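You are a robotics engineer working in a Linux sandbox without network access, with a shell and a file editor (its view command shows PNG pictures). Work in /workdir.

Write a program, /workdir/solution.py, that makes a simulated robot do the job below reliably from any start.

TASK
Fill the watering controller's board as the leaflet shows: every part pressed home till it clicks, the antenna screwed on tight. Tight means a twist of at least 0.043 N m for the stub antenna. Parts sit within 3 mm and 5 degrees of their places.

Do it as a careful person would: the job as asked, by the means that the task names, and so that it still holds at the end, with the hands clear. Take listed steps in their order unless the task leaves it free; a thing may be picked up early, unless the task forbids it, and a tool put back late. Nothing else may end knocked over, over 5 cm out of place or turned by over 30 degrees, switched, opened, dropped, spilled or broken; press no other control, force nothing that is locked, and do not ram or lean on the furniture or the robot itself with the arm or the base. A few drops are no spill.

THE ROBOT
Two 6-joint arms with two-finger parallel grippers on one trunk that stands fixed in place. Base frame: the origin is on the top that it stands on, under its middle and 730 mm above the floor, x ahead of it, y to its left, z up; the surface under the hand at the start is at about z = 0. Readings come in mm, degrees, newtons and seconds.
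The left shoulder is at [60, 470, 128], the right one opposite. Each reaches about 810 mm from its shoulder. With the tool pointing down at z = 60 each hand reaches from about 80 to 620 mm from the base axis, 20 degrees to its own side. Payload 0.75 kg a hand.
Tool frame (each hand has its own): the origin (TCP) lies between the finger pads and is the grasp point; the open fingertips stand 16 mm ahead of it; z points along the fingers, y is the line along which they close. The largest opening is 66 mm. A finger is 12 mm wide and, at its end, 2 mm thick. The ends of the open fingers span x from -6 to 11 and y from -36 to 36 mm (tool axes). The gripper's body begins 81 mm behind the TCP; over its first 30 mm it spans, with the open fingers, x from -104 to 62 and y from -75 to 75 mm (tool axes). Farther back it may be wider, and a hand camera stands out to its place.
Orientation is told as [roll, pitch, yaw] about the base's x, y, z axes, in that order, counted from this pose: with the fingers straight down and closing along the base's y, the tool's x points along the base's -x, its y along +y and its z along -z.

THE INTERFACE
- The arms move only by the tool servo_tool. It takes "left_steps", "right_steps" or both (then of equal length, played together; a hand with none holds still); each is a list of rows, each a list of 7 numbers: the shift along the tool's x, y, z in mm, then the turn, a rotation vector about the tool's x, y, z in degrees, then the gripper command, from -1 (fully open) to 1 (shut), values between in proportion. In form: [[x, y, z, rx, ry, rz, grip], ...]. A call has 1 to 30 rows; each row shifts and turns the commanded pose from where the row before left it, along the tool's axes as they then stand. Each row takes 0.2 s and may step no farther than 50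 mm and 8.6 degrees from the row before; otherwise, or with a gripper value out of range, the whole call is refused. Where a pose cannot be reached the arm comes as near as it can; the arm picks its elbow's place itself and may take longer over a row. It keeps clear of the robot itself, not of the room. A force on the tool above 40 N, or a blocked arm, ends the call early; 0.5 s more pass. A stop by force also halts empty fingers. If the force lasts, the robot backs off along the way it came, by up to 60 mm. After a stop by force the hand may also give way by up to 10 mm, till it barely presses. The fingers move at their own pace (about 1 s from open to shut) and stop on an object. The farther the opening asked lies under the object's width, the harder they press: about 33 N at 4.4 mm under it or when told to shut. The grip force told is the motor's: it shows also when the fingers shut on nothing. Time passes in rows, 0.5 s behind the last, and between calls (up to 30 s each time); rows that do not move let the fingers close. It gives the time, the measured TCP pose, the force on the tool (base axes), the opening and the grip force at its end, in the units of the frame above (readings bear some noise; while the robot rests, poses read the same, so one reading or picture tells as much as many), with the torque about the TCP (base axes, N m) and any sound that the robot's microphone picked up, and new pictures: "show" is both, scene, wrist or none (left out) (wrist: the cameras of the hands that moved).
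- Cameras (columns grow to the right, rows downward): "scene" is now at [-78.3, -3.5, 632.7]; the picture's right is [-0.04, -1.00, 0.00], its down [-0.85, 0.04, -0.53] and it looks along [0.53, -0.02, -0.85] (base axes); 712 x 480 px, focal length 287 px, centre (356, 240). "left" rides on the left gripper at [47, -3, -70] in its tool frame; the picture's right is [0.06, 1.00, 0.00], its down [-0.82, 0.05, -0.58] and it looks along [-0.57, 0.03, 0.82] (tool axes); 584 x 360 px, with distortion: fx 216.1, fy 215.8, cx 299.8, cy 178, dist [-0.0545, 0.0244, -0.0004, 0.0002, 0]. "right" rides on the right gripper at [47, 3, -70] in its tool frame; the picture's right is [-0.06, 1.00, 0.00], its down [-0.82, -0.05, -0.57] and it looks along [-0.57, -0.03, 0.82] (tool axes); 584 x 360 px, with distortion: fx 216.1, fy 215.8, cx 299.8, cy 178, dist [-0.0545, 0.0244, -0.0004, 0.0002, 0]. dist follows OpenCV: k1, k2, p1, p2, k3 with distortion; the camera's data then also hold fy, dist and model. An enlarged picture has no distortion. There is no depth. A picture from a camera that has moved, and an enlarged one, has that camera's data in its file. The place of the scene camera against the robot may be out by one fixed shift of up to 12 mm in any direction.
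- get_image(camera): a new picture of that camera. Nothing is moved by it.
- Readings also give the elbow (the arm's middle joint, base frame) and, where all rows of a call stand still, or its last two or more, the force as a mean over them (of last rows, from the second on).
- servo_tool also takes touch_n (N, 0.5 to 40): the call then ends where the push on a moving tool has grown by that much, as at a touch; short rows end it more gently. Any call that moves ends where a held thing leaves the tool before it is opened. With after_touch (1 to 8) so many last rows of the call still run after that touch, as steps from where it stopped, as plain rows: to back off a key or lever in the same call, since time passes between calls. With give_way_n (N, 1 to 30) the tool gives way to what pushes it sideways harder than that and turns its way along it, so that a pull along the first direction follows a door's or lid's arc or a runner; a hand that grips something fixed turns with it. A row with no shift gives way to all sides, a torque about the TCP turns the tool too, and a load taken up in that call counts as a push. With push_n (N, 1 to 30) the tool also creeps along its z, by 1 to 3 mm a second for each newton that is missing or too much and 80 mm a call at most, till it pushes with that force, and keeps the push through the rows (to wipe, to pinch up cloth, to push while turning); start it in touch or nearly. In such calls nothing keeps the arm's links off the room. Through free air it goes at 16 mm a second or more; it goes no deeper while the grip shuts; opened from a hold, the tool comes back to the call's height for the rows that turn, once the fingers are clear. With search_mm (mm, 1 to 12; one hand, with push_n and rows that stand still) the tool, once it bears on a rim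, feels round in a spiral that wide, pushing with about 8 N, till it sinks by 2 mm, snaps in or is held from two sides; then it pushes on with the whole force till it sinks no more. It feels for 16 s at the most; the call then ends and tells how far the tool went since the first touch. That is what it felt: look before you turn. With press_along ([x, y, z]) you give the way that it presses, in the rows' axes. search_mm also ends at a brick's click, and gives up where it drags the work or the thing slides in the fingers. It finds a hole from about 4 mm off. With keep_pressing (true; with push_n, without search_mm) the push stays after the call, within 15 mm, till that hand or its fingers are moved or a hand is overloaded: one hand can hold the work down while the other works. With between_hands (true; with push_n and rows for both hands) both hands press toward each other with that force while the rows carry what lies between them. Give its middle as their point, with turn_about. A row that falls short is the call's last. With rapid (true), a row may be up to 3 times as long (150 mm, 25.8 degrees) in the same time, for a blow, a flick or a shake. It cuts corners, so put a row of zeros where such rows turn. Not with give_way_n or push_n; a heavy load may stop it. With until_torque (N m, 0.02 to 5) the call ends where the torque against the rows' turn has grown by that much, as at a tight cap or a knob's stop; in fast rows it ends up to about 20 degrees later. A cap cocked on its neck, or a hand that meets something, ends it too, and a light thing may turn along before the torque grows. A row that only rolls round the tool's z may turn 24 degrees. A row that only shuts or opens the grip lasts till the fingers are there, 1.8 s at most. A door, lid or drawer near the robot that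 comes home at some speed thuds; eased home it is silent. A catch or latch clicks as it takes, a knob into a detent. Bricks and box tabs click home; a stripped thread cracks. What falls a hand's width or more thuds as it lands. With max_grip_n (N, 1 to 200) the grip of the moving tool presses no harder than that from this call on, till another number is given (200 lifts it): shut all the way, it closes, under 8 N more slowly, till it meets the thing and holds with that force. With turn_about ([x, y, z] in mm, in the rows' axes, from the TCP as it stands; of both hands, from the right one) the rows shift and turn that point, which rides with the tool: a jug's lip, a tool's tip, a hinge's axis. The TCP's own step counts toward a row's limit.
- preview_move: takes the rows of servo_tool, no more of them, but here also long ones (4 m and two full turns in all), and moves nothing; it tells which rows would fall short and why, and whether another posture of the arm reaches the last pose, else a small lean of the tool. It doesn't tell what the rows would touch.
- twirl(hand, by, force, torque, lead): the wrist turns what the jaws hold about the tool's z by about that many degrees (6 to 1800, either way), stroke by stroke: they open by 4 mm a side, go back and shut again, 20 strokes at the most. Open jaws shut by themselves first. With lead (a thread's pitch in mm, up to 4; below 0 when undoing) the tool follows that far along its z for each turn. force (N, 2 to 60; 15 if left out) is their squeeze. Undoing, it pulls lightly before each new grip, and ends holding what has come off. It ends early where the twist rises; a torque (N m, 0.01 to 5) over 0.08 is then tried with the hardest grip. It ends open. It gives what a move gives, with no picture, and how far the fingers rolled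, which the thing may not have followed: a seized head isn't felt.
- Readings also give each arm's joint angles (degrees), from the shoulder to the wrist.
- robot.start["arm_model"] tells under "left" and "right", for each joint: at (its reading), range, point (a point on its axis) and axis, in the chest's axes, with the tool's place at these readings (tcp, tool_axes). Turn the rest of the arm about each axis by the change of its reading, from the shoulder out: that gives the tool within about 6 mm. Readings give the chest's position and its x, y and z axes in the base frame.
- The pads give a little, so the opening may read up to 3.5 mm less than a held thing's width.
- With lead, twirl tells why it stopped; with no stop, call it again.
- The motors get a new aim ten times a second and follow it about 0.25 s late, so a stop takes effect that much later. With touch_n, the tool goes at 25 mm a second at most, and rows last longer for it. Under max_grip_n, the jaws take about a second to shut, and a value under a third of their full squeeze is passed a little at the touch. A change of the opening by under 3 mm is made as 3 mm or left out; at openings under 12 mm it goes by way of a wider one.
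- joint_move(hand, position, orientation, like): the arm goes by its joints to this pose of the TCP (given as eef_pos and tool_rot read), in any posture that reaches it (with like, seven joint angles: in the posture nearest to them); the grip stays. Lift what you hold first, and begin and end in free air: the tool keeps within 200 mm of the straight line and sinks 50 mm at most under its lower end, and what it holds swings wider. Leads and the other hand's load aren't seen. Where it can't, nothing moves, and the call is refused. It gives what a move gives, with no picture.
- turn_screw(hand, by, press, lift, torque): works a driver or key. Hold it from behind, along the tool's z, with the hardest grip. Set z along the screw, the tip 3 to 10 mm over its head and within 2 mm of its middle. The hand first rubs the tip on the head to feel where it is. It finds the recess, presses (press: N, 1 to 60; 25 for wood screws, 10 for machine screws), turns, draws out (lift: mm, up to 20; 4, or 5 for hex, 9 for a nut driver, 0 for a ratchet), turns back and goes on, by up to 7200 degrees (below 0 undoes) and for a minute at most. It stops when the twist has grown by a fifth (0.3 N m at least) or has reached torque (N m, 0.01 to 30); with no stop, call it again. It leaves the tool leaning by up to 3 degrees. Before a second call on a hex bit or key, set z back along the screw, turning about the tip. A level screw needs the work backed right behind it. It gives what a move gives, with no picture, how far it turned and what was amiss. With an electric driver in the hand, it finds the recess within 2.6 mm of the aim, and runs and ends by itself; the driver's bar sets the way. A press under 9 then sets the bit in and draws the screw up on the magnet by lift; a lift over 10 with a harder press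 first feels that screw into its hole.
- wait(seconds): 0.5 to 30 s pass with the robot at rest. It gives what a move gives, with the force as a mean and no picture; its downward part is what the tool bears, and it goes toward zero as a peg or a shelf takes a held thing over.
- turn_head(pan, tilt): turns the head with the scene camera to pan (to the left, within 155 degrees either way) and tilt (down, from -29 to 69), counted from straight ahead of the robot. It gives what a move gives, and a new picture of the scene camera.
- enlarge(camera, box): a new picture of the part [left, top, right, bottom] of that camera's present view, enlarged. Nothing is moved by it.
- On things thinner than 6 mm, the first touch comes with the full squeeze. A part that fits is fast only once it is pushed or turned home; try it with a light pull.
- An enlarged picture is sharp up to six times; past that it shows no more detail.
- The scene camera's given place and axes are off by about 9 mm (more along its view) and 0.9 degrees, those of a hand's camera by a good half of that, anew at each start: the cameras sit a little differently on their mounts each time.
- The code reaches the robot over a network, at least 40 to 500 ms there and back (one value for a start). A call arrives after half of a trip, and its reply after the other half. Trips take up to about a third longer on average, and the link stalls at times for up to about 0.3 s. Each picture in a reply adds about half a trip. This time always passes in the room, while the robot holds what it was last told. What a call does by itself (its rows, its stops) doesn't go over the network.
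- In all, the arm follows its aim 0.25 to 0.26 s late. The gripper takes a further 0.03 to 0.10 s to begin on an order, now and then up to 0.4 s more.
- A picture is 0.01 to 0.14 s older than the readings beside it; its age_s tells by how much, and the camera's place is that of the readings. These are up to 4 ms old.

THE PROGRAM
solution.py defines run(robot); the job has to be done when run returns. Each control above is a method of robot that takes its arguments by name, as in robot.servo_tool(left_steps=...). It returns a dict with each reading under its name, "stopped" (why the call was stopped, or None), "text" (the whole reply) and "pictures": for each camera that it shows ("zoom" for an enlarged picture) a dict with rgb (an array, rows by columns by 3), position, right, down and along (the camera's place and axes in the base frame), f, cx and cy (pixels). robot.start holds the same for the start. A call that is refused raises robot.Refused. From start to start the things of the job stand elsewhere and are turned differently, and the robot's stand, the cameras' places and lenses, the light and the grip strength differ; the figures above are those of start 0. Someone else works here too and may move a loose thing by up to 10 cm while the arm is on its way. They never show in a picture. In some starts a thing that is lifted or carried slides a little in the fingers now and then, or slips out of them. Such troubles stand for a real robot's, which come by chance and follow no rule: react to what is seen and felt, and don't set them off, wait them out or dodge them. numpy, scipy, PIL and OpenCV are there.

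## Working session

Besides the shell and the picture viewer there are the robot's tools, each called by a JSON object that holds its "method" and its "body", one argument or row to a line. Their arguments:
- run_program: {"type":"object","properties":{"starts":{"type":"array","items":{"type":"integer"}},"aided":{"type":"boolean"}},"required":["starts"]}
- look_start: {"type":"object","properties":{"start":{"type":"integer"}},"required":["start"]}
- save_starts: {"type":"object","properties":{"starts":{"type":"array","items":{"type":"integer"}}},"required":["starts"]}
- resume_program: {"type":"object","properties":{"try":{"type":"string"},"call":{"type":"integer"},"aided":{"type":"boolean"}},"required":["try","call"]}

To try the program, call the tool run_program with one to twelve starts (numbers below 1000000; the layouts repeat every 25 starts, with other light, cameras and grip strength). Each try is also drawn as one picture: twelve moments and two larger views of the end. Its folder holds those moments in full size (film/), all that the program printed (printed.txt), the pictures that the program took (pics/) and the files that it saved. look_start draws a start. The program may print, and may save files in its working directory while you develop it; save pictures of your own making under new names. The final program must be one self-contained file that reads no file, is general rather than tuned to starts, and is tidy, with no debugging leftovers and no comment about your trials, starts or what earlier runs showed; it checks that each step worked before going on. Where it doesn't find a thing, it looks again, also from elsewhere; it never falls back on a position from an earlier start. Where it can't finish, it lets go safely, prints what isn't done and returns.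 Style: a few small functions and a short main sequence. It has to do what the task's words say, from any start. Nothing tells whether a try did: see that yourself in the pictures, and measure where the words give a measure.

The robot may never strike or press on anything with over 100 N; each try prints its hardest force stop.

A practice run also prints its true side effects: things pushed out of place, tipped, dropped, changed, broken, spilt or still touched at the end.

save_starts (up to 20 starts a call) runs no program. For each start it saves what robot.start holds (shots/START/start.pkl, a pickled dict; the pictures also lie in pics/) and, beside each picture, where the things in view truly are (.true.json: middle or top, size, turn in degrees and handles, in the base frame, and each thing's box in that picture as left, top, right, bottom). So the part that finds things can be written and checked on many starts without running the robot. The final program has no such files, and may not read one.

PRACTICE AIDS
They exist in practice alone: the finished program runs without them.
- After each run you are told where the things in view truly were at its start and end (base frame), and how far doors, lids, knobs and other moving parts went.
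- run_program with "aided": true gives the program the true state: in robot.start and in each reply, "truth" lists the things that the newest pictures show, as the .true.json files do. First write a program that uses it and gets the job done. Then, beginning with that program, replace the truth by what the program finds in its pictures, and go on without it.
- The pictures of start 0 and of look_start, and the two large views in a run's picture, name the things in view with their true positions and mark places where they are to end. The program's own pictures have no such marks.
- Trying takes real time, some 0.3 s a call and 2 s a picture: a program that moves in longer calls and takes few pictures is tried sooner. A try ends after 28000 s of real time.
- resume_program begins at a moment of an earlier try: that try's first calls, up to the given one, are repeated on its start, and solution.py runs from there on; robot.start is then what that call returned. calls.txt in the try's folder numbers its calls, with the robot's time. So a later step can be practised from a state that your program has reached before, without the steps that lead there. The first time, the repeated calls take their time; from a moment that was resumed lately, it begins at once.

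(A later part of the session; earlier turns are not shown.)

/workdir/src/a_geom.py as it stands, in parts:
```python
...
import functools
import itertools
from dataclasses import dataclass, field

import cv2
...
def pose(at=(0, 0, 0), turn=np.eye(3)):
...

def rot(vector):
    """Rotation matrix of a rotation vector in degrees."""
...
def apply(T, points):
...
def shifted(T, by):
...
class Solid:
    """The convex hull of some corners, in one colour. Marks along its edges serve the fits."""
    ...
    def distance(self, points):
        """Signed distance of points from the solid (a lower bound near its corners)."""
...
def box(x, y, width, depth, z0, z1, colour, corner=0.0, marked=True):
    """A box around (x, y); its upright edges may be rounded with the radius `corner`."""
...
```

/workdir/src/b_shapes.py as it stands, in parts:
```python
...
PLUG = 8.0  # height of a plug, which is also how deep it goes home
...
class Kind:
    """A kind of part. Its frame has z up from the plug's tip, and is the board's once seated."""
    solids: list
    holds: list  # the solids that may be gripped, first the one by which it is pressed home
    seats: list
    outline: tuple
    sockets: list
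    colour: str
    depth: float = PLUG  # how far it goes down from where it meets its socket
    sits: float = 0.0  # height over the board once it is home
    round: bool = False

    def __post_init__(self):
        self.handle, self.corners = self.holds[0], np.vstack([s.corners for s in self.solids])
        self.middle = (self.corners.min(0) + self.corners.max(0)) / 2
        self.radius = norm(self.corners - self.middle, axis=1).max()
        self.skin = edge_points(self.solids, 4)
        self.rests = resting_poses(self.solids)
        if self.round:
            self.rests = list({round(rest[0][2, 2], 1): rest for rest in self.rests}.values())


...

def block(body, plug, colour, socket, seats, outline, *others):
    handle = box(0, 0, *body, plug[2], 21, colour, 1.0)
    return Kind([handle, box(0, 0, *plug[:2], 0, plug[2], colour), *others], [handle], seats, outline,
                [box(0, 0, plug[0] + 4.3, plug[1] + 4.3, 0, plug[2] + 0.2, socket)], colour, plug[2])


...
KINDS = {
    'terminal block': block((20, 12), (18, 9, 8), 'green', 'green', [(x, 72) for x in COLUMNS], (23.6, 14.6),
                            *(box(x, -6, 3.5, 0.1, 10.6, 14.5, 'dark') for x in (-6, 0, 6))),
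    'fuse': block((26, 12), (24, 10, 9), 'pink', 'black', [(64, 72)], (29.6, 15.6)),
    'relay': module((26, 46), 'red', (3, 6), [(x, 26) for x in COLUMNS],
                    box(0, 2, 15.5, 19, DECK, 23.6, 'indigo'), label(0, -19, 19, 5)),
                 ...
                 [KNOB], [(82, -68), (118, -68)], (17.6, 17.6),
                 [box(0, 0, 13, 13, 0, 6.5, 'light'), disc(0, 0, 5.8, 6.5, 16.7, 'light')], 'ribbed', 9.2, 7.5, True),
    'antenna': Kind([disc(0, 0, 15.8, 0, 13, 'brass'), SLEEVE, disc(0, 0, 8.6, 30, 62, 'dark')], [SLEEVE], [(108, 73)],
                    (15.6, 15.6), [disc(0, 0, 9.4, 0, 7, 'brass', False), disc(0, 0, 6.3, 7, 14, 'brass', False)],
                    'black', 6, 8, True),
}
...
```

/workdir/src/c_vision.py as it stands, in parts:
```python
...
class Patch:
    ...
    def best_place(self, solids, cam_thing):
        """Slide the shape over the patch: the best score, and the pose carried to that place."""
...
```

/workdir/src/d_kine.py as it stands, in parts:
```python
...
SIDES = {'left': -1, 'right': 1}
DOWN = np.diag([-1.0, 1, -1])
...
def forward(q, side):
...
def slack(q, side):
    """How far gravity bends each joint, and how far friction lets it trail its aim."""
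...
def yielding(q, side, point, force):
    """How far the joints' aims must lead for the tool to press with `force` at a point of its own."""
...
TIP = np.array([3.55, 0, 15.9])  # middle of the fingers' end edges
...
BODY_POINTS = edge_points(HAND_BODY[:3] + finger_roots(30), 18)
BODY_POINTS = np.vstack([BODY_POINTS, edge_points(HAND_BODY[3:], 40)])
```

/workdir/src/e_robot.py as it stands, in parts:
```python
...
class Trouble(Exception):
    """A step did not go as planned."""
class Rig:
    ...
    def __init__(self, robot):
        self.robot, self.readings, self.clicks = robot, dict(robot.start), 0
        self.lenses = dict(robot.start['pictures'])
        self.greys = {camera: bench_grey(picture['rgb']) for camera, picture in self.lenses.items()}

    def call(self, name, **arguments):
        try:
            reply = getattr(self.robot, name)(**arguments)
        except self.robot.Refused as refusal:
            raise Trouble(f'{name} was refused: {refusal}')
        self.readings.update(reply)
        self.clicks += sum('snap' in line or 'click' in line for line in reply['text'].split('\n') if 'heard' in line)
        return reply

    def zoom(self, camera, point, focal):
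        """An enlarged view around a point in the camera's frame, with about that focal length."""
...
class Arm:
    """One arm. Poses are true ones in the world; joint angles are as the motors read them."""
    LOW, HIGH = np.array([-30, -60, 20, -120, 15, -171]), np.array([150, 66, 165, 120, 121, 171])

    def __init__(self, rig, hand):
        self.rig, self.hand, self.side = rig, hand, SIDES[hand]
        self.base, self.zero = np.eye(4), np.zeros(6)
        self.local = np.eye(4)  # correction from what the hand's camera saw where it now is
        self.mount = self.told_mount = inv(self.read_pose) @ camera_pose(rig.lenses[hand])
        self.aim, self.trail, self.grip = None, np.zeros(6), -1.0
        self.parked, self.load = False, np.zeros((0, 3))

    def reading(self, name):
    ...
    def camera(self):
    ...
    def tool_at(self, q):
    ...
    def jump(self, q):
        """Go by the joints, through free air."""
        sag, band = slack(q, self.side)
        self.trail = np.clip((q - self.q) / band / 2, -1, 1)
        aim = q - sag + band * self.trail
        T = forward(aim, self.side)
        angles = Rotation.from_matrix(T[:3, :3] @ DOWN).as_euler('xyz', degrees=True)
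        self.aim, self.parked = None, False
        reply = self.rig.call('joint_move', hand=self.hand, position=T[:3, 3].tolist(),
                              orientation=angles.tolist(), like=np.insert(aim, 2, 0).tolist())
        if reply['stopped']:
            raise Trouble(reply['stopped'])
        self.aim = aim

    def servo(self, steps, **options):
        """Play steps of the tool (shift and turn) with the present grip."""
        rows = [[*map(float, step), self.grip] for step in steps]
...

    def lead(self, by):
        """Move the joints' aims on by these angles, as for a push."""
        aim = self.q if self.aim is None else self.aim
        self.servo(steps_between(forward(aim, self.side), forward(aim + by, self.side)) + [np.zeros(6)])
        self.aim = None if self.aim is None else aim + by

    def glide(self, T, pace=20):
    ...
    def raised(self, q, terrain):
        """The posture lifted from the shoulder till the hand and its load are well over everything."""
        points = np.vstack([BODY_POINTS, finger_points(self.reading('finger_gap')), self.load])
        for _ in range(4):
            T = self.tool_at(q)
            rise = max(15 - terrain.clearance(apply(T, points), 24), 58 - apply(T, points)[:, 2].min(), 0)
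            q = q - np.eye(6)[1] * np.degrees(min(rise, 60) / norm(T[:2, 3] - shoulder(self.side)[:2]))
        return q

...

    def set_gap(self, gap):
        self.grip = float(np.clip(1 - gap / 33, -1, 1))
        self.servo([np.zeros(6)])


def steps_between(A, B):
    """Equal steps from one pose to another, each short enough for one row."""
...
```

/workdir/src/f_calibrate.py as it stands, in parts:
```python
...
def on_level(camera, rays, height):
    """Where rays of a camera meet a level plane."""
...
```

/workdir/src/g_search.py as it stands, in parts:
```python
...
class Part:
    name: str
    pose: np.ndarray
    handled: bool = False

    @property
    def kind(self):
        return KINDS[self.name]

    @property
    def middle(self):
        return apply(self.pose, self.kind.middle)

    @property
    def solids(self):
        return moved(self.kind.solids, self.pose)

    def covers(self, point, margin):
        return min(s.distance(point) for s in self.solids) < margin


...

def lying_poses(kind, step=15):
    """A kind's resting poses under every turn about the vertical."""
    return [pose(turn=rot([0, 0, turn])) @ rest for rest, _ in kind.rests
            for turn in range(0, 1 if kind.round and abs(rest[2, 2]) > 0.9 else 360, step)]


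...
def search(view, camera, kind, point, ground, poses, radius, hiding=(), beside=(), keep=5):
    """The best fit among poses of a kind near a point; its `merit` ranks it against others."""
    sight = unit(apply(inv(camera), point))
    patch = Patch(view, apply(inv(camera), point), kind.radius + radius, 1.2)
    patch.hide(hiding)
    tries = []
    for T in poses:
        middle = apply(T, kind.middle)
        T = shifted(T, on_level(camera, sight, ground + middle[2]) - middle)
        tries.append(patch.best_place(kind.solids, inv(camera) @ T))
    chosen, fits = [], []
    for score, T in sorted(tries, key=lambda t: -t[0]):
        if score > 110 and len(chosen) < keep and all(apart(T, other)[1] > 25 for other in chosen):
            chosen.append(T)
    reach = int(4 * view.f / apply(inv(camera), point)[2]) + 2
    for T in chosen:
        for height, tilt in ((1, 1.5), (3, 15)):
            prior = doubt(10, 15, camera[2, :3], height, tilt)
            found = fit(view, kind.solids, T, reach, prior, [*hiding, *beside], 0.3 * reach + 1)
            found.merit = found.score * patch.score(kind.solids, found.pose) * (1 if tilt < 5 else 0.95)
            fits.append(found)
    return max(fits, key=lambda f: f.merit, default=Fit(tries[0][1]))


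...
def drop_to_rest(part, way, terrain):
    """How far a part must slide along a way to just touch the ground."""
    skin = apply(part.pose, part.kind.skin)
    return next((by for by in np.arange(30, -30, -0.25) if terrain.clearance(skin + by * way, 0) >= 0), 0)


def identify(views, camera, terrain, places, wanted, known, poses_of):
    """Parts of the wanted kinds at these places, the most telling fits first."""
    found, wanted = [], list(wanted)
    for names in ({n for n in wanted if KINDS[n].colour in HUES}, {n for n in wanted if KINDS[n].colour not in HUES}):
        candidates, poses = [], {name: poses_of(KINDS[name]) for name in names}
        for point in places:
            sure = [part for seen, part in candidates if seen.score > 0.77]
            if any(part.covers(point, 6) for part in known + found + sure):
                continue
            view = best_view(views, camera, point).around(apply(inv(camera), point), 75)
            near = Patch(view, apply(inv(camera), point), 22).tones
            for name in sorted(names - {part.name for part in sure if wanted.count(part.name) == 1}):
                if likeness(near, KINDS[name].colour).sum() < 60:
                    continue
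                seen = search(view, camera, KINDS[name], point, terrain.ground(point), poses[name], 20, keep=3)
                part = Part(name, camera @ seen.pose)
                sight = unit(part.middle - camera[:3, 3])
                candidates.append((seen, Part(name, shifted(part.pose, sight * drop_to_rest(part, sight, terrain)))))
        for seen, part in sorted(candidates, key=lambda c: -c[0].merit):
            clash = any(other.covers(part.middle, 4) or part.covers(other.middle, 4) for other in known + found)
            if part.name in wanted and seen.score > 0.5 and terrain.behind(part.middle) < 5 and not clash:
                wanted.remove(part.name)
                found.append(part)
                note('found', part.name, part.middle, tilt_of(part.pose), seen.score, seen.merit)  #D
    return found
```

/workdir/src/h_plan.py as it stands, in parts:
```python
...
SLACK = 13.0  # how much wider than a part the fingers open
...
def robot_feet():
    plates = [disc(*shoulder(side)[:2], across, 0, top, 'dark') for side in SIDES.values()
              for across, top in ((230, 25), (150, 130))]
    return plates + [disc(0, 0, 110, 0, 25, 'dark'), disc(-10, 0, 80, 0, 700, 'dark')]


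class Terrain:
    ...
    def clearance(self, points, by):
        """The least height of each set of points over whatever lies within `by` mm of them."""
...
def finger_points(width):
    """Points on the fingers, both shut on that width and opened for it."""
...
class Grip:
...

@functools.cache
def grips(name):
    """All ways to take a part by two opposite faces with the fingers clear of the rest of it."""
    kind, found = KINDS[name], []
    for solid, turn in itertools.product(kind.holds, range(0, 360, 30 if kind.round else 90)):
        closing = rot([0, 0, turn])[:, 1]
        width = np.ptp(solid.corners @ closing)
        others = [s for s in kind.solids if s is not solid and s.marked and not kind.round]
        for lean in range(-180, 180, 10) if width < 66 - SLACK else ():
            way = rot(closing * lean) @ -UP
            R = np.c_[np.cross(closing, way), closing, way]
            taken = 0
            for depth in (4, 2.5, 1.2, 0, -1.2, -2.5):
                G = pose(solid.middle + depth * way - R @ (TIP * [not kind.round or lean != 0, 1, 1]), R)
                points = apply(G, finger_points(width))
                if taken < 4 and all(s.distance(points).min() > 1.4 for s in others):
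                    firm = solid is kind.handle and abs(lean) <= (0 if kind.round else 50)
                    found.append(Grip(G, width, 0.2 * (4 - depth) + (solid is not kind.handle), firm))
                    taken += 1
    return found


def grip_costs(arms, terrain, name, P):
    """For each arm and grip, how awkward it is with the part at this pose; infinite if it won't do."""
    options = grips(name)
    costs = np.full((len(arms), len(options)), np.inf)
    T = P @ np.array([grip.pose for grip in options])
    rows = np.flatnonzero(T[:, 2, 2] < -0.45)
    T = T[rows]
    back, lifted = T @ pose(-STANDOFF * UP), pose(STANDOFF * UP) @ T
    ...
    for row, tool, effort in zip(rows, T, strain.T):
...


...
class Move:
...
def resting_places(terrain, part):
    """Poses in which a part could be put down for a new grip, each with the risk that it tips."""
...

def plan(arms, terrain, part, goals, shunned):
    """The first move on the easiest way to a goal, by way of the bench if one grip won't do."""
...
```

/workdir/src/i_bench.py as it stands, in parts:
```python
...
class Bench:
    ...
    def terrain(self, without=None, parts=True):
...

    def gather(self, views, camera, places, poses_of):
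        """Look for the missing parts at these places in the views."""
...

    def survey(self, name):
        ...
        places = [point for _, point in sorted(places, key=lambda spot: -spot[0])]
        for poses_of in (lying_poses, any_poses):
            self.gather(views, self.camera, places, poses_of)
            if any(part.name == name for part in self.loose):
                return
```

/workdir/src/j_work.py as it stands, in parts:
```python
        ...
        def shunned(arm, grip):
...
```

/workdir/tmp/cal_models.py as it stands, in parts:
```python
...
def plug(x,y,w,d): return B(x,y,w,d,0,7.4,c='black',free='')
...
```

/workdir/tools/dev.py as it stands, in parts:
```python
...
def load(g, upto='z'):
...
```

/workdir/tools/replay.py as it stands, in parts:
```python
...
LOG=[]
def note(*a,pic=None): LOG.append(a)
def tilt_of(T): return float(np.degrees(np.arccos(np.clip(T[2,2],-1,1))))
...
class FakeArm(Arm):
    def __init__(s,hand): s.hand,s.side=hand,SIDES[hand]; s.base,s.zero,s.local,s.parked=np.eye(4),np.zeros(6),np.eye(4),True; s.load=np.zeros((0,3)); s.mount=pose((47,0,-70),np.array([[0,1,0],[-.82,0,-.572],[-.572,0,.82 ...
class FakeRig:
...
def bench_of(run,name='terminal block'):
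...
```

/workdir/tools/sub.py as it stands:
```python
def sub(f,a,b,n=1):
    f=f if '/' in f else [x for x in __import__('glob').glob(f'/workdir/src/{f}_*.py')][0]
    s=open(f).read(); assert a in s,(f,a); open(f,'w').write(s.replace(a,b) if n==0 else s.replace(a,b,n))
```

View /workdir/tmp/a.png

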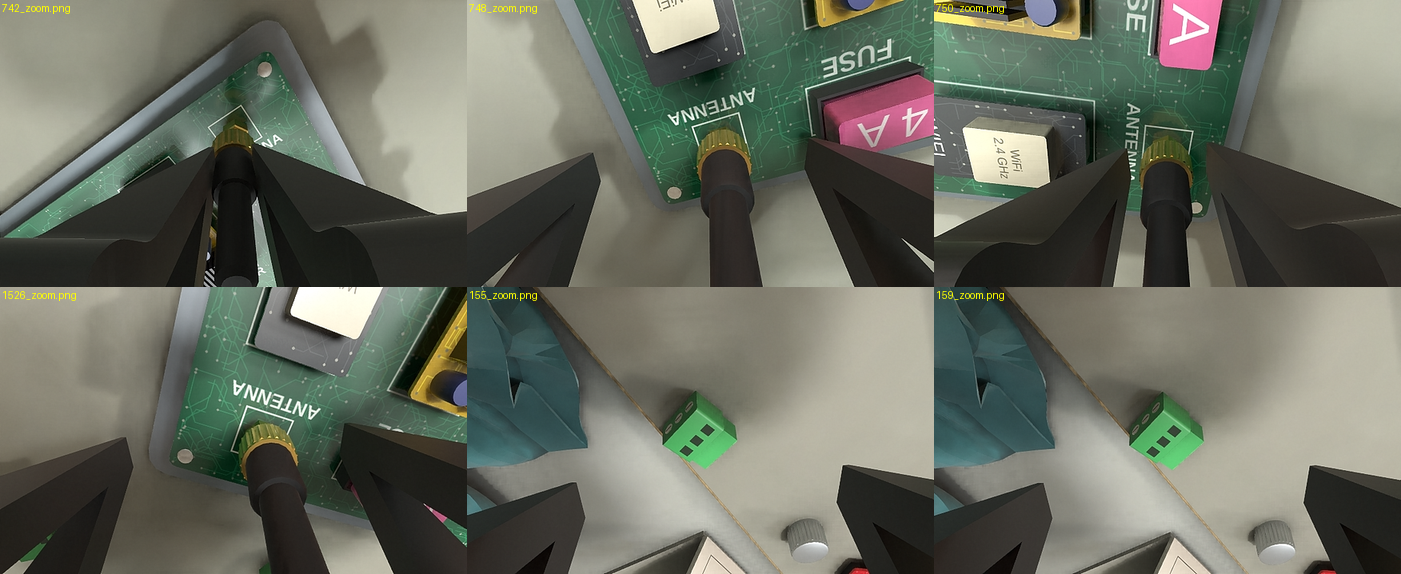

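```bash
cd /workdir && python - <<'E'
exec(open('tools/sub.py').read())
# ---- shapes
sub('a',"import itertools\n","import itertools\nimport re\n")
sub('b',"""    round: bool = False

    def __post_init__(self):
""","""    round: bool = False
    turns: tuple = (0,)  # the turns about its z in which it is the same to its socket
    upright: int = 50  # how far the hand may lean against it while pressing it home

    def __post_init__(self):
""")
sub('b',"""def block(body, plug, colour, socket, seats, outline, *others):
    handle = box(0, 0, *body, plug[2], 21, colour, 1.0)
    return Kind([handle, box(0, 0, *plug[:2], 0, plug[2], colour), *others], [handle], seats, outline,
                [box(0, 0, plug[0] + 4.3, plug[1] + 4.3, 0, plug[2] + 0.2, socket)], colour, plug[2])
""","""def block(body, plug, colour, socket, seats, outline, *others, turns=(0,)):
    \"\"\"A plain body on one plug. It can also be taken lengthwise, by its top and its plug's tip.\"\"\"
    handle, core = box(0, 0, *body, plug[2], 21, colour, 1.0), box(0, 0, *plug[:2], 0, 21, colour)
    return Kind([handle, box(0, 0, *plug[:2], 0, plug[2], colour), *others], [handle, core], seats, outline,
                [box(0, 0, plug[0] + 4.3, plug[1] + 4.3, 0, plug[2] + 0.2, socket)], colour, plug[2], turns=turns)
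""")
sub('b',"(29.6, 15.6)),","(29.6, 15.6), turns=(0, 180)),")
sub('b',"'ribbed', 9.2, 7.5, True),","'ribbed', 9.2, 7.5, True,\n                 (0, 90, 180, 270), 20),")
sub('b',"'black', 6, 8, True),","'black', 6, 8, True, (0, 90, 180, 270), 0),")
# ---- search
sub('g',"""    handled: bool = False
""","""    lifted: bool = False
    failures: int = 0
""")
sub('g','''def lying_poses(kind, step=15):
    """A kind's resting poses under every turn about the vertical."""
    return [pose(turn=rot([0, 0, turn])) @ rest for rest, _ in kind.rests
            for turn in range(0, 1 if kind.round and abs(rest[2, 2]) > 0.9 else 360, step)]
''','''def lying_poses(kind, steady=0):
    """A kind's resting poses under every turn about the vertical: upright, or at least so steady."""
    return [pose(turn=rot([0, 0, turn])) @ rest for rest, margin in kind.rests if margin > steady or rest[2, 2] > 0.99
            for turn in range(0, 1 if kind.round and abs(rest[2, 2]) > 0.9 else 360, 15)]


def usual_poses(kind):
    return lying_poses(kind, 90 if kind.depth == PLUG and len(kind.sockets) > 1 or kind.round else 40)
''')
sub('g',"def identify(views, camera, terrain, places, wanted, known, poses_of):","def identify(views, camera, terrain, places, wanted, known, poses_of, least):")
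sub('g',"seen.score > 0.5 and terrain","seen.score > least and terrain")
# ---- robot
sub('e',"""        self.robot, self.readings, self.clicks = robot, dict(robot.start), 0
""","""        self.robot, self.readings, self.sounds = robot, dict(robot.start), []
""")
sub('e',"""        self.clicks += sum('snap' in line or 'click' in line for line in reply['text'].split('\\n') if 'heard' in line)
        return reply
""","""        for heard in re.findall('heard:.*', reply['text']):
            self.sounds += re.findall('snap|click|pop|crack', heard)
        return reply

    @property
    def latched(self):
        \"\"\"Whether the last sound since the list was cleared was that of a part going home.\"\"\"
        return self.sounds[-1:] in (['snap'], ['click'])
""")
sub('e',"np.array([150, 66, 165, 120, 121, 171])","np.array([150, 67, 153, 120, 121, 171])")
sub('e',"        self.parked, self.load = False, np.zeros((0, 3))\n","        self.parked = False\n        self.part = self.held = None  # the part in the hand, and its pose there\n")
sub('e',"""                raise Trouble(reply['stopped'])
        self.aim = aim

    def follow""","""                raise Trouble(reply['stopped'])
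            aim = None if 'out of reach' in reply['text'] else aim
        self.aim = aim

    def follow""")
sub('e','''    def lead(self, by):
        """Move the joints' aims on by these angles, as for a push."""
        aim = self.q if self.aim is None else self.aim
        self.servo(steps_between(forward(aim, self.side), forward(aim + by, self.side)) + [np.zeros(6)])
        self.aim = None if self.aim is None else aim + by
''','''    def lead(self, *leads):
        """Move the joints' aims on from where they are now by each of these angles, as for a push."""
        aim = self.q if self.aim is None else self.aim
        poses = [forward(aim + by, self.side) for by in (0, *leads)]
        self.servo([step for a, b in zip(poses, poses[1:]) for step in steps_between(a, b)] + [np.zeros(6)])
        self.aim = None if self.aim is None else aim + leads[-1]

    def pushing(self, force):
        """The lead with which the foot of the held part presses with that force."""
        return yielding(self.q, self.side, self.held[:3, 3], force)

    def relax(self):
        """Take the load off whatever the hand touches."""
        if self.aim is not None:
            self.trail = np.zeros(6)
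            self.lead(self.q - slack(self.q, self.side)[0] - self.aim)
''')
sub('e',"""        points = np.vstack([BODY_POINTS, finger_points(self.reading('finger_gap')), self.load])
        for _ in range(4):
            T = self.tool_at(q)
            rise = max(15 - terrain.clearance(apply(T, points), 24), 58 - apply(T, points)[:, 2].min(), 0)
""","""        points, floor = np.vstack([BODY_POINTS, finger_points(self.reading('finger_gap'))]), 80
        if self.part:
            points, floor = np.vstack([points, apply(self.held, self.part.kind.corners)]), 58
        for _ in range(4):
            T = self.tool_at(q)
            rise = max(15 - terrain.clearance(apply(T, points), 24), floor - apply(T, points)[:, 2].min(), 0)
""")
sub('e',"""    def set_gap(self, gap):
        self.grip = float(np.clip(1 - gap / 33, -1, 1))
        self.servo([np.zeros(6)])
""","""    def set_gap(self, gap, **options):
        self.grip = float(np.clip(1 - gap / 33, -1, 1))
        self.servo([np.zeros(6)], **options)
""")
# ---- plan
sub('h',"((230, 25), (150, 130))","((236, 25), (204, 132))")
s=open('src/h_plan.py').read()
a=s.index("@functools.cache\ndef grips"); b=s.index("def grip_costs")
s=s[:a]+'''@functools.cache
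def grips(name):
    """All ways to take a part by two opposite faces with the fingers clear of the rest of it."""
    kind, found = KINDS[name], []
    for solid in kind.holds:
        lengthwise = not any(solid is s for s in kind.solids)
        others = [s for s in kind.solids if s is not solid and s.marked and not kind.round and not lengthwise]
        frames = [rot([0, 0, turn]) for turn in range(0, 360, 30 if kind.round else 90)]
        for frame, lean in itertools.product([rot([90, 0, 0]), rot([-90, 0, 0])] if lengthwise else frames,
                                             range(-180, 180, 10)):
            R = frame @ rot([0, lean, 0]) @ DOWN
            width, tip = np.ptp(solid.corners @ R[:, 1]), TIP * [not kind.round or lean != 0, 1, 1]
            firm = solid is kind.handle and abs(lean) <= kind.upright
            clear = []
            for depth in (4, 2.5, 1.2, 0, -1.2, -2.5) if width < 66 - SLACK else ():
                G = pose(solid.middle + depth * R[:, 2] - R @ tip, R)
                if all(s.distance(apply(G, finger_points(width))).min() > 1.4 for s in others):
                    clear.append(Grip(G, width, 0.2 * (4 - depth) + (solid is not kind.handle), firm))
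            found += clear[:4]
    return found


'''+s[b:]
a=s.index("def plan(arms")
s=s[:a]+'''class Planner:
    """Ways of one part to any of its goals, by way of the bench if one grip won't do."""

    def __init__(self, arms, terrain, part, goals):
        self.arms, self.terrain, self.part, self.goals = arms, terrain, part, list(goals)
        self.options = grips(part.name)
        self.holding = np.array([2 * grip.cost for grip in self.options])
        self.seating = np.array([2 * self.costs(goal) for goal in goals])
        self.seating[..., [not grip.firm for grip in self.options]] = np.inf

    def costs(self, P):
        return grip_costs(self.arms, self.terrain, self.part.name, P)

    @functools.cached_property
    def places(self):
        """Poses on the bench, with what it takes to put the part there and the risk of that."""
        places, risks = zip(*resting_places(self.terrain, self.part))
        return list(places), np.array([self.costs(place) for place in places]), np.array(risks) + 5

    def onward(self):
        """For each goal or place, arm and grip: the cost from having the part in that grip to the end."""
        _, placing, risks = self.places
        onward = self.seating
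        for _ in range(3):
            lying = (placing + onward.min(0) + self.holding).min((1, 2)) + risks
            onward = np.concatenate([self.seating, placing + lying[:, None, None]])
        return onward

    def first_move(self, shunned):
        taking = self.costs(self.part.pose) + self.holding
        taking += [[shunned(arm, grip) for grip in self.options] for arm in self.arms]
        targets, total = self.goals, taking + self.seating
        if total.min() > 12 and np.isfinite(taking.min()):
            targets, total = self.goals + self.places[0], taking + self.onward()
        if not np.isfinite(total.min()):
            raise Trouble(f'no way to get the {self.part.name} to its place')
        target, a, n = np.unravel_index(total.argmin(), total.shape)
        note('plan', self.arms[a].hand, n, self.options[n].width, 'lean', 180 - tilt_of(self.part.pose @ self.options[n].pose), 180 - tilt_of(targets[target] @ self.options[n].pose), 'to', targets[target][:3, 3], tilt_of(targets[target]), 'cost', total.min())  #D
        return Move(self.arms[a], self.options[n], targets[target], target < len(self.goals))
'''
open('src/h_plan.py','w').write(s)
sub('i',"""    def gather(self, views, camera, places, poses_of):""","""    def gather(self, views, camera, places, poses_of, least):""")
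sub('i',"wanted, known, poses_of):","wanted, known, poses_of, least):")
sub('i',"""        for poses_of in (lying_poses, any_poses):
            self.gather(views, self.camera, places, poses_of)
""","""        self.gather(views, self.camera, places, usual_poses, 0.77)
        for poses_of in (lying_poses, any_poses):
            self.gather(views, self.camera, places, poses_of, 0.5)
""")
E
sed -i 's/s.load=np.zeros((0,3));/s.part=s.held=None;/' tools/replay.py
cat > tmp/t_plan2.py <<'E'
exec(open('/workdir/tools/replay.py').read())
def bench_from(run):
    b=object.__new__(Bench); b.arms=[FakeArm(h) for h in SIDES]; b.seated=[]; b.mistaken=[]
    b.board,b.mat,fx,parts=pickle.load(open(f'tmp/bench_{run}.pkl','rb')); b.fixtures=[Solid(c,'dark') for c in fx]; b.loose=[Part(*p) for p in parts]; return b
def play(b,tag):
    out=[]; t=time.time()
    for name,kind in KINDS.items():
        for place in kind.seats:
            goals=[b.board@pose((*place,kind.sits),rot([0,0,a])) for a in kind.turns]
            for part in sorted([p for p in b.loose if p.name==name],key=lambda p:-p.middle[1]):
                s=''; p0=part.middle
                try:
                    for _ in range(5):
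                        LOG.clear(); m=Planner(b.arms,b.terrain(part),part,goals).first_move(lambda a,g:0); s+=f'{m.arm.hand[0]}{LOG[-1][-1]:.0f}'
                        if m.final: break
                        part.pose=m.target
                    if len(s)>3 or float(s[1:])>6: out.append(f'{name[:4]}:{s}')
                    break
                except Trouble: out.append(f'{name[:4]}FAIL{s}{p0[:2].round()}')
            b.loose.remove(part); b.seated.append(Part(name,pose((*place,kind.sits))))
    print(tag,round(time.time()-t),'s',' '.join(out),flush=True)
if __name__=='__main__':
    for run in sys.argv[1:]: play(bench_from(run),run)
E
export OMP_NUM_THREADS=1 OPENBLAS_NUM_THREADS=1; python tmp/t_plan2.py 015_start6 015_start9 015_start21 > tmp/o1 2>&1 & python tmp/t_plan2.py 014_start26 014_start28; wait; cat tmp/o1
```

```text
014_start26 19 s term:l25l10 term:l12l1 term:l12l1 term:r23r12r1 fuse:r17r6
014_start28 17 s term:l23l10 term:r25l12l1 termFAIL[477. -22.] term:r26l13l1 termFAIL[477. -22.] fuse:r14r1
015_start6 18 s term:l16l6 term:l25l12l1 term:l16l2 term:r24r12r1 fuse:r9
015_start9 24 s term:r25l12l1 term:r26l13l2 termFAIL[533. -70.] term:r12r1 termFAIL[533. -70.] fuse:r7 rela:l16l7 cloc:l13l1
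015_start21 29 s term:l11l1 term:r25r14r2 term:r23r12r1 term:r12r1 fuse:r14r1 rela:l15l2 rela:l7r0
```

```bash
cd /workdir && cat > tmp/t_sv.py <<'E'
exec(open('/workdir/tools/replay.py').read())
for run in sys.argv[1:]:
    LOG.clear(); t=time.time(); b=bench_of(run)
    print(run,len(b.loose),b.missing,round(time.time()-t),[(l[1][:4],*l[2].round().astype(int).tolist(),round(l[3]),round(float(l[4]),2),round(l[5])) for l in LOG if l[0]=='found' and (l[1][:4] in 'term' or l[4]<.7)])
    pickle.dump((b.board,b.mat,b.fixtures and [s.corners for s in b.fixtures],[(p.name,p.pose) for p in b.loose]),open(f'tmp/bench_{run}.pkl','wb'))
E
export OMP_NUM_THREADS=1 OPENBLAS_NUM_THREADS=1; python tmp/t_sv.py 015_start9 > tmp/o1 2>&1 & python tmp/t_sv.py 014_start28; wait; cat tmp/o1
```

```text
014_start28 19 [] 31 [('term', 467, -98, 17, 90, 0.88, 636), ('term', 456, -22, 17, 90, 0.86, 592), ('term', 443, 15, 17, 90, 0.84, 587), ('term', 477, -22, -7, 90, 0.83, 558), ('knob', 432, -158, 19, 0, 0.7, 239), ('knob', 396, -272, 19, 1, 0.65, 232)]
015_start9 19 [] 47 [('term', 372, -241, 17, 90, 0.86, 647), ('term', 465, -17, 17, 91, 0.86, 609), ('term', 512, -67, 17, 90, 0.87, 606), ('term', 533, -70, -5, 91, 0.86, 596), ('knob', 477, 22, 19, 1, 0.6, 202), ('knob', 475, -435, 19, 1, 0.64, 195)]
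```

```bash
cd /workdir && python - <<'E'
exec(open('tools/sub.py').read())
sub('g',"""    tries = []
    for T in poses:
        middle = apply(T, kind.middle)
        T = shifted(T, on_level(camera, sight, ground + middle[2]) - middle)
        tries.append(patch.best_place(kind.solids, inv(camera) @ T))
""","""    tries = []
    for T in poses:
        middle = apply(T, kind.middle)
        T = inv(camera) @ shifted(T, on_level(camera, sight, ground + middle[2]) - middle)
        score, T = patch.best_place(kind.solids, T)
        place = apply(T, kind.middle)
        tries.append((score, shifted(T, place * (ground + middle[2] - camera[2, 3]) / (camera[2, :3] @ place) - place)))
""")
sub('g',"np.arange(30, -30, -0.25)","np.arange(40, -40, -0.25)")
E
export OMP_NUM_THREADS=1 OPENBLAS_NUM_THREADS=1; (python tmp/t_sv.py 015_start9 015_start6 015_start21| cut -c1-330; python tmp/t_plan2.py 015_start9 015_start6 015_start21) > tmp/o1 2>&1 & python tmp/t_sv.py 014_start28 014_start26| cut -c1-330; python tmp/t_plan2.py 014_start28 014_start26; wait; cat tmp/o1
```

```text
014_start28 19 [] 35 [('term', 467, -98, 17, 90, 0.89, 639), ('term', 456, -22, 17, 90, 0.86, 592), ('term', 443, 15, 17, 91, 0.83, 591), ('term', 385, 194, 17, 91, 0.81, 531), ('knob', 432, -158, 19, 0, 0.7, 237), ('knob', 396, -272, 19, 1, 0.66, 233)]
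014_start26 19 [] 115 [('term', 394, -85, 23, 5, 0.77, 405), ('term', 407, -197, 17, 90, 0.84, 607), ('term', 454, -6, 18, 91, 0.85, 578), ('term', 439, -127, 17, 90, 0.83, 553), ('wire', 120, -23, 9, 1, 0.69, 864), ('knob', 444, 80, 20, 1, 0.66, 223), ('knob', 418, -362, 20, 1, 0.65, 203)]
014_start28 26 s term:l13l1 term:l24l11l1 term:r25l12l1 term:r26r13r1 fuse:r14r1
014_start26 18 s term:r25l12l1 term:l12l1 term:r23r12r1 fuse:r17r6
015_start9 19 [] 35 [('term', 372, -241, 17, 90, 0.86, 647), ('term', 465, -17, 17, 91, 0.87, 623), ('term', 512, -67, 17, 90, 0.87, 607), ('term', 505, -12, 17, 90, 0.84, 533), ('knob', 475, -436, 19, 1, 0.66, 211), ('knob', 477, 22, 19, 1, 0.6, 202)]
015_start6 19 [] 45 [('term', 505, 128, 23, 6, 0.91, 590), ('rela', 195, 351, 23, 0, 0.68, 753), ('term', 476, -138, 17, 90, 0.88, 627), ('term', 473, 41, 17, 90, 0.87, 583), ('term', 518, 187, 17, 90, 0.87, 579), ('knob', 489, -283, 19, 0, 0.65, 244)]
015_start21 19 [] 41 [('term', 457, -249, 23, 11, 0.79, 481), ('term', 395, 119, 17, 91, 0.87, 618), ('term', 507, -12, 17, 90, 0.83, 544), ('term', 515, -265, 17, 90, 0.8, 519), ('knob', 447, -308, 19, 0, 0.69, 246), ('knob', 467, -26, 19, 1, 0.66, 208)]
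015_start9 29 s term:l12l1 term:r26l13l2 term:r26r13r1 term:r12r1 fuse:r7 rela:l16l7 cloc:l13l1
015_start6 14 s term:l24l12l1 term:l16l2 term:r24r12r1 fuse:r9
015_start21 28 s term:l11l1 term:r25r14r2 term:r12r1 fuse:r14r1 rela:l15l2 rela:l7r0
```

```bash
cd /workdir; ls; ls src tools exp tmp runs | head -150; wc -l src/*.py
```

```text
exp
pics
runs
shots
solution.py
src
start0
tmp
tools
truth_all.txt
exp:
collect.py
common.py
debug.py
e15.py
insert1.py
press.py
servo.py

runs:
002_start1
004_start0
005_start0
006_start0
007_start0
007_start12
007_start23
008_start0
008_start2
008_start4
008_start8
009_start1
009_start3
010_start1
011_start1
012_start3
013_start0
013_start12
013_start13
013_start17
013_start18
013_start23
013_start4
013_start5
014_start26
014_start28
015_start21
015_start6
015_start9

src:
a_geom.py
b_shapes.py
c_vision.py
d_kine.py
e_robot.py
f_calibrate.py
g_search.py
h_plan.py
i_bench.py
j_work.py

tmp:
a.png
arm.pkl
b.png
bench_014_start26.pkl
bench_014_start28.pkl
bench_015_start21.pkl
bench_015_start6.pkl
bench_015_start9.pkl
c.png
cal.pkl
cal_ant.py
cal_arm.py
cal_arm2.py
cal_board.py
cal_finger.py
cal_models.py
crop.py
hy.py
hy2.py
kc.py
mounts.pkl
o1
o2
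ortho.py
parts0.pkl
parts12.pkl
parts13.pkl
parts18.pkl
parts23.pkl
ref.py
refa.pkl
refb.pkl
resa.pkl
resb.pkl
sc.py
selfcol.pkl
servo_fit.py
show.py
stiff.py
t1.py
t2.py
t3.py
t4.py
t_close.py
t_d2.py
t_dbg.py
t_knob.py
t_plan.py
t_plan2.py
t_search.py
t_spots.py
t_survey.py
t_sv.py
t_tiles.py
t_view.py

tools:
build.py
dev.py
mont.py
replay.py
shapefit.py
sub.py
  159 src/a_geom.py
  140 src/b_shapes.py
  279 src/c_vision.py
   94 src/d_kine.py
  201 src/e_robot.py
  105 src/f_calibrate.py
  141 src/g_search.py
  172 src/h_plan.py
   98 src/i_bench.py
  304 src/j_work.py
 1693 total
```

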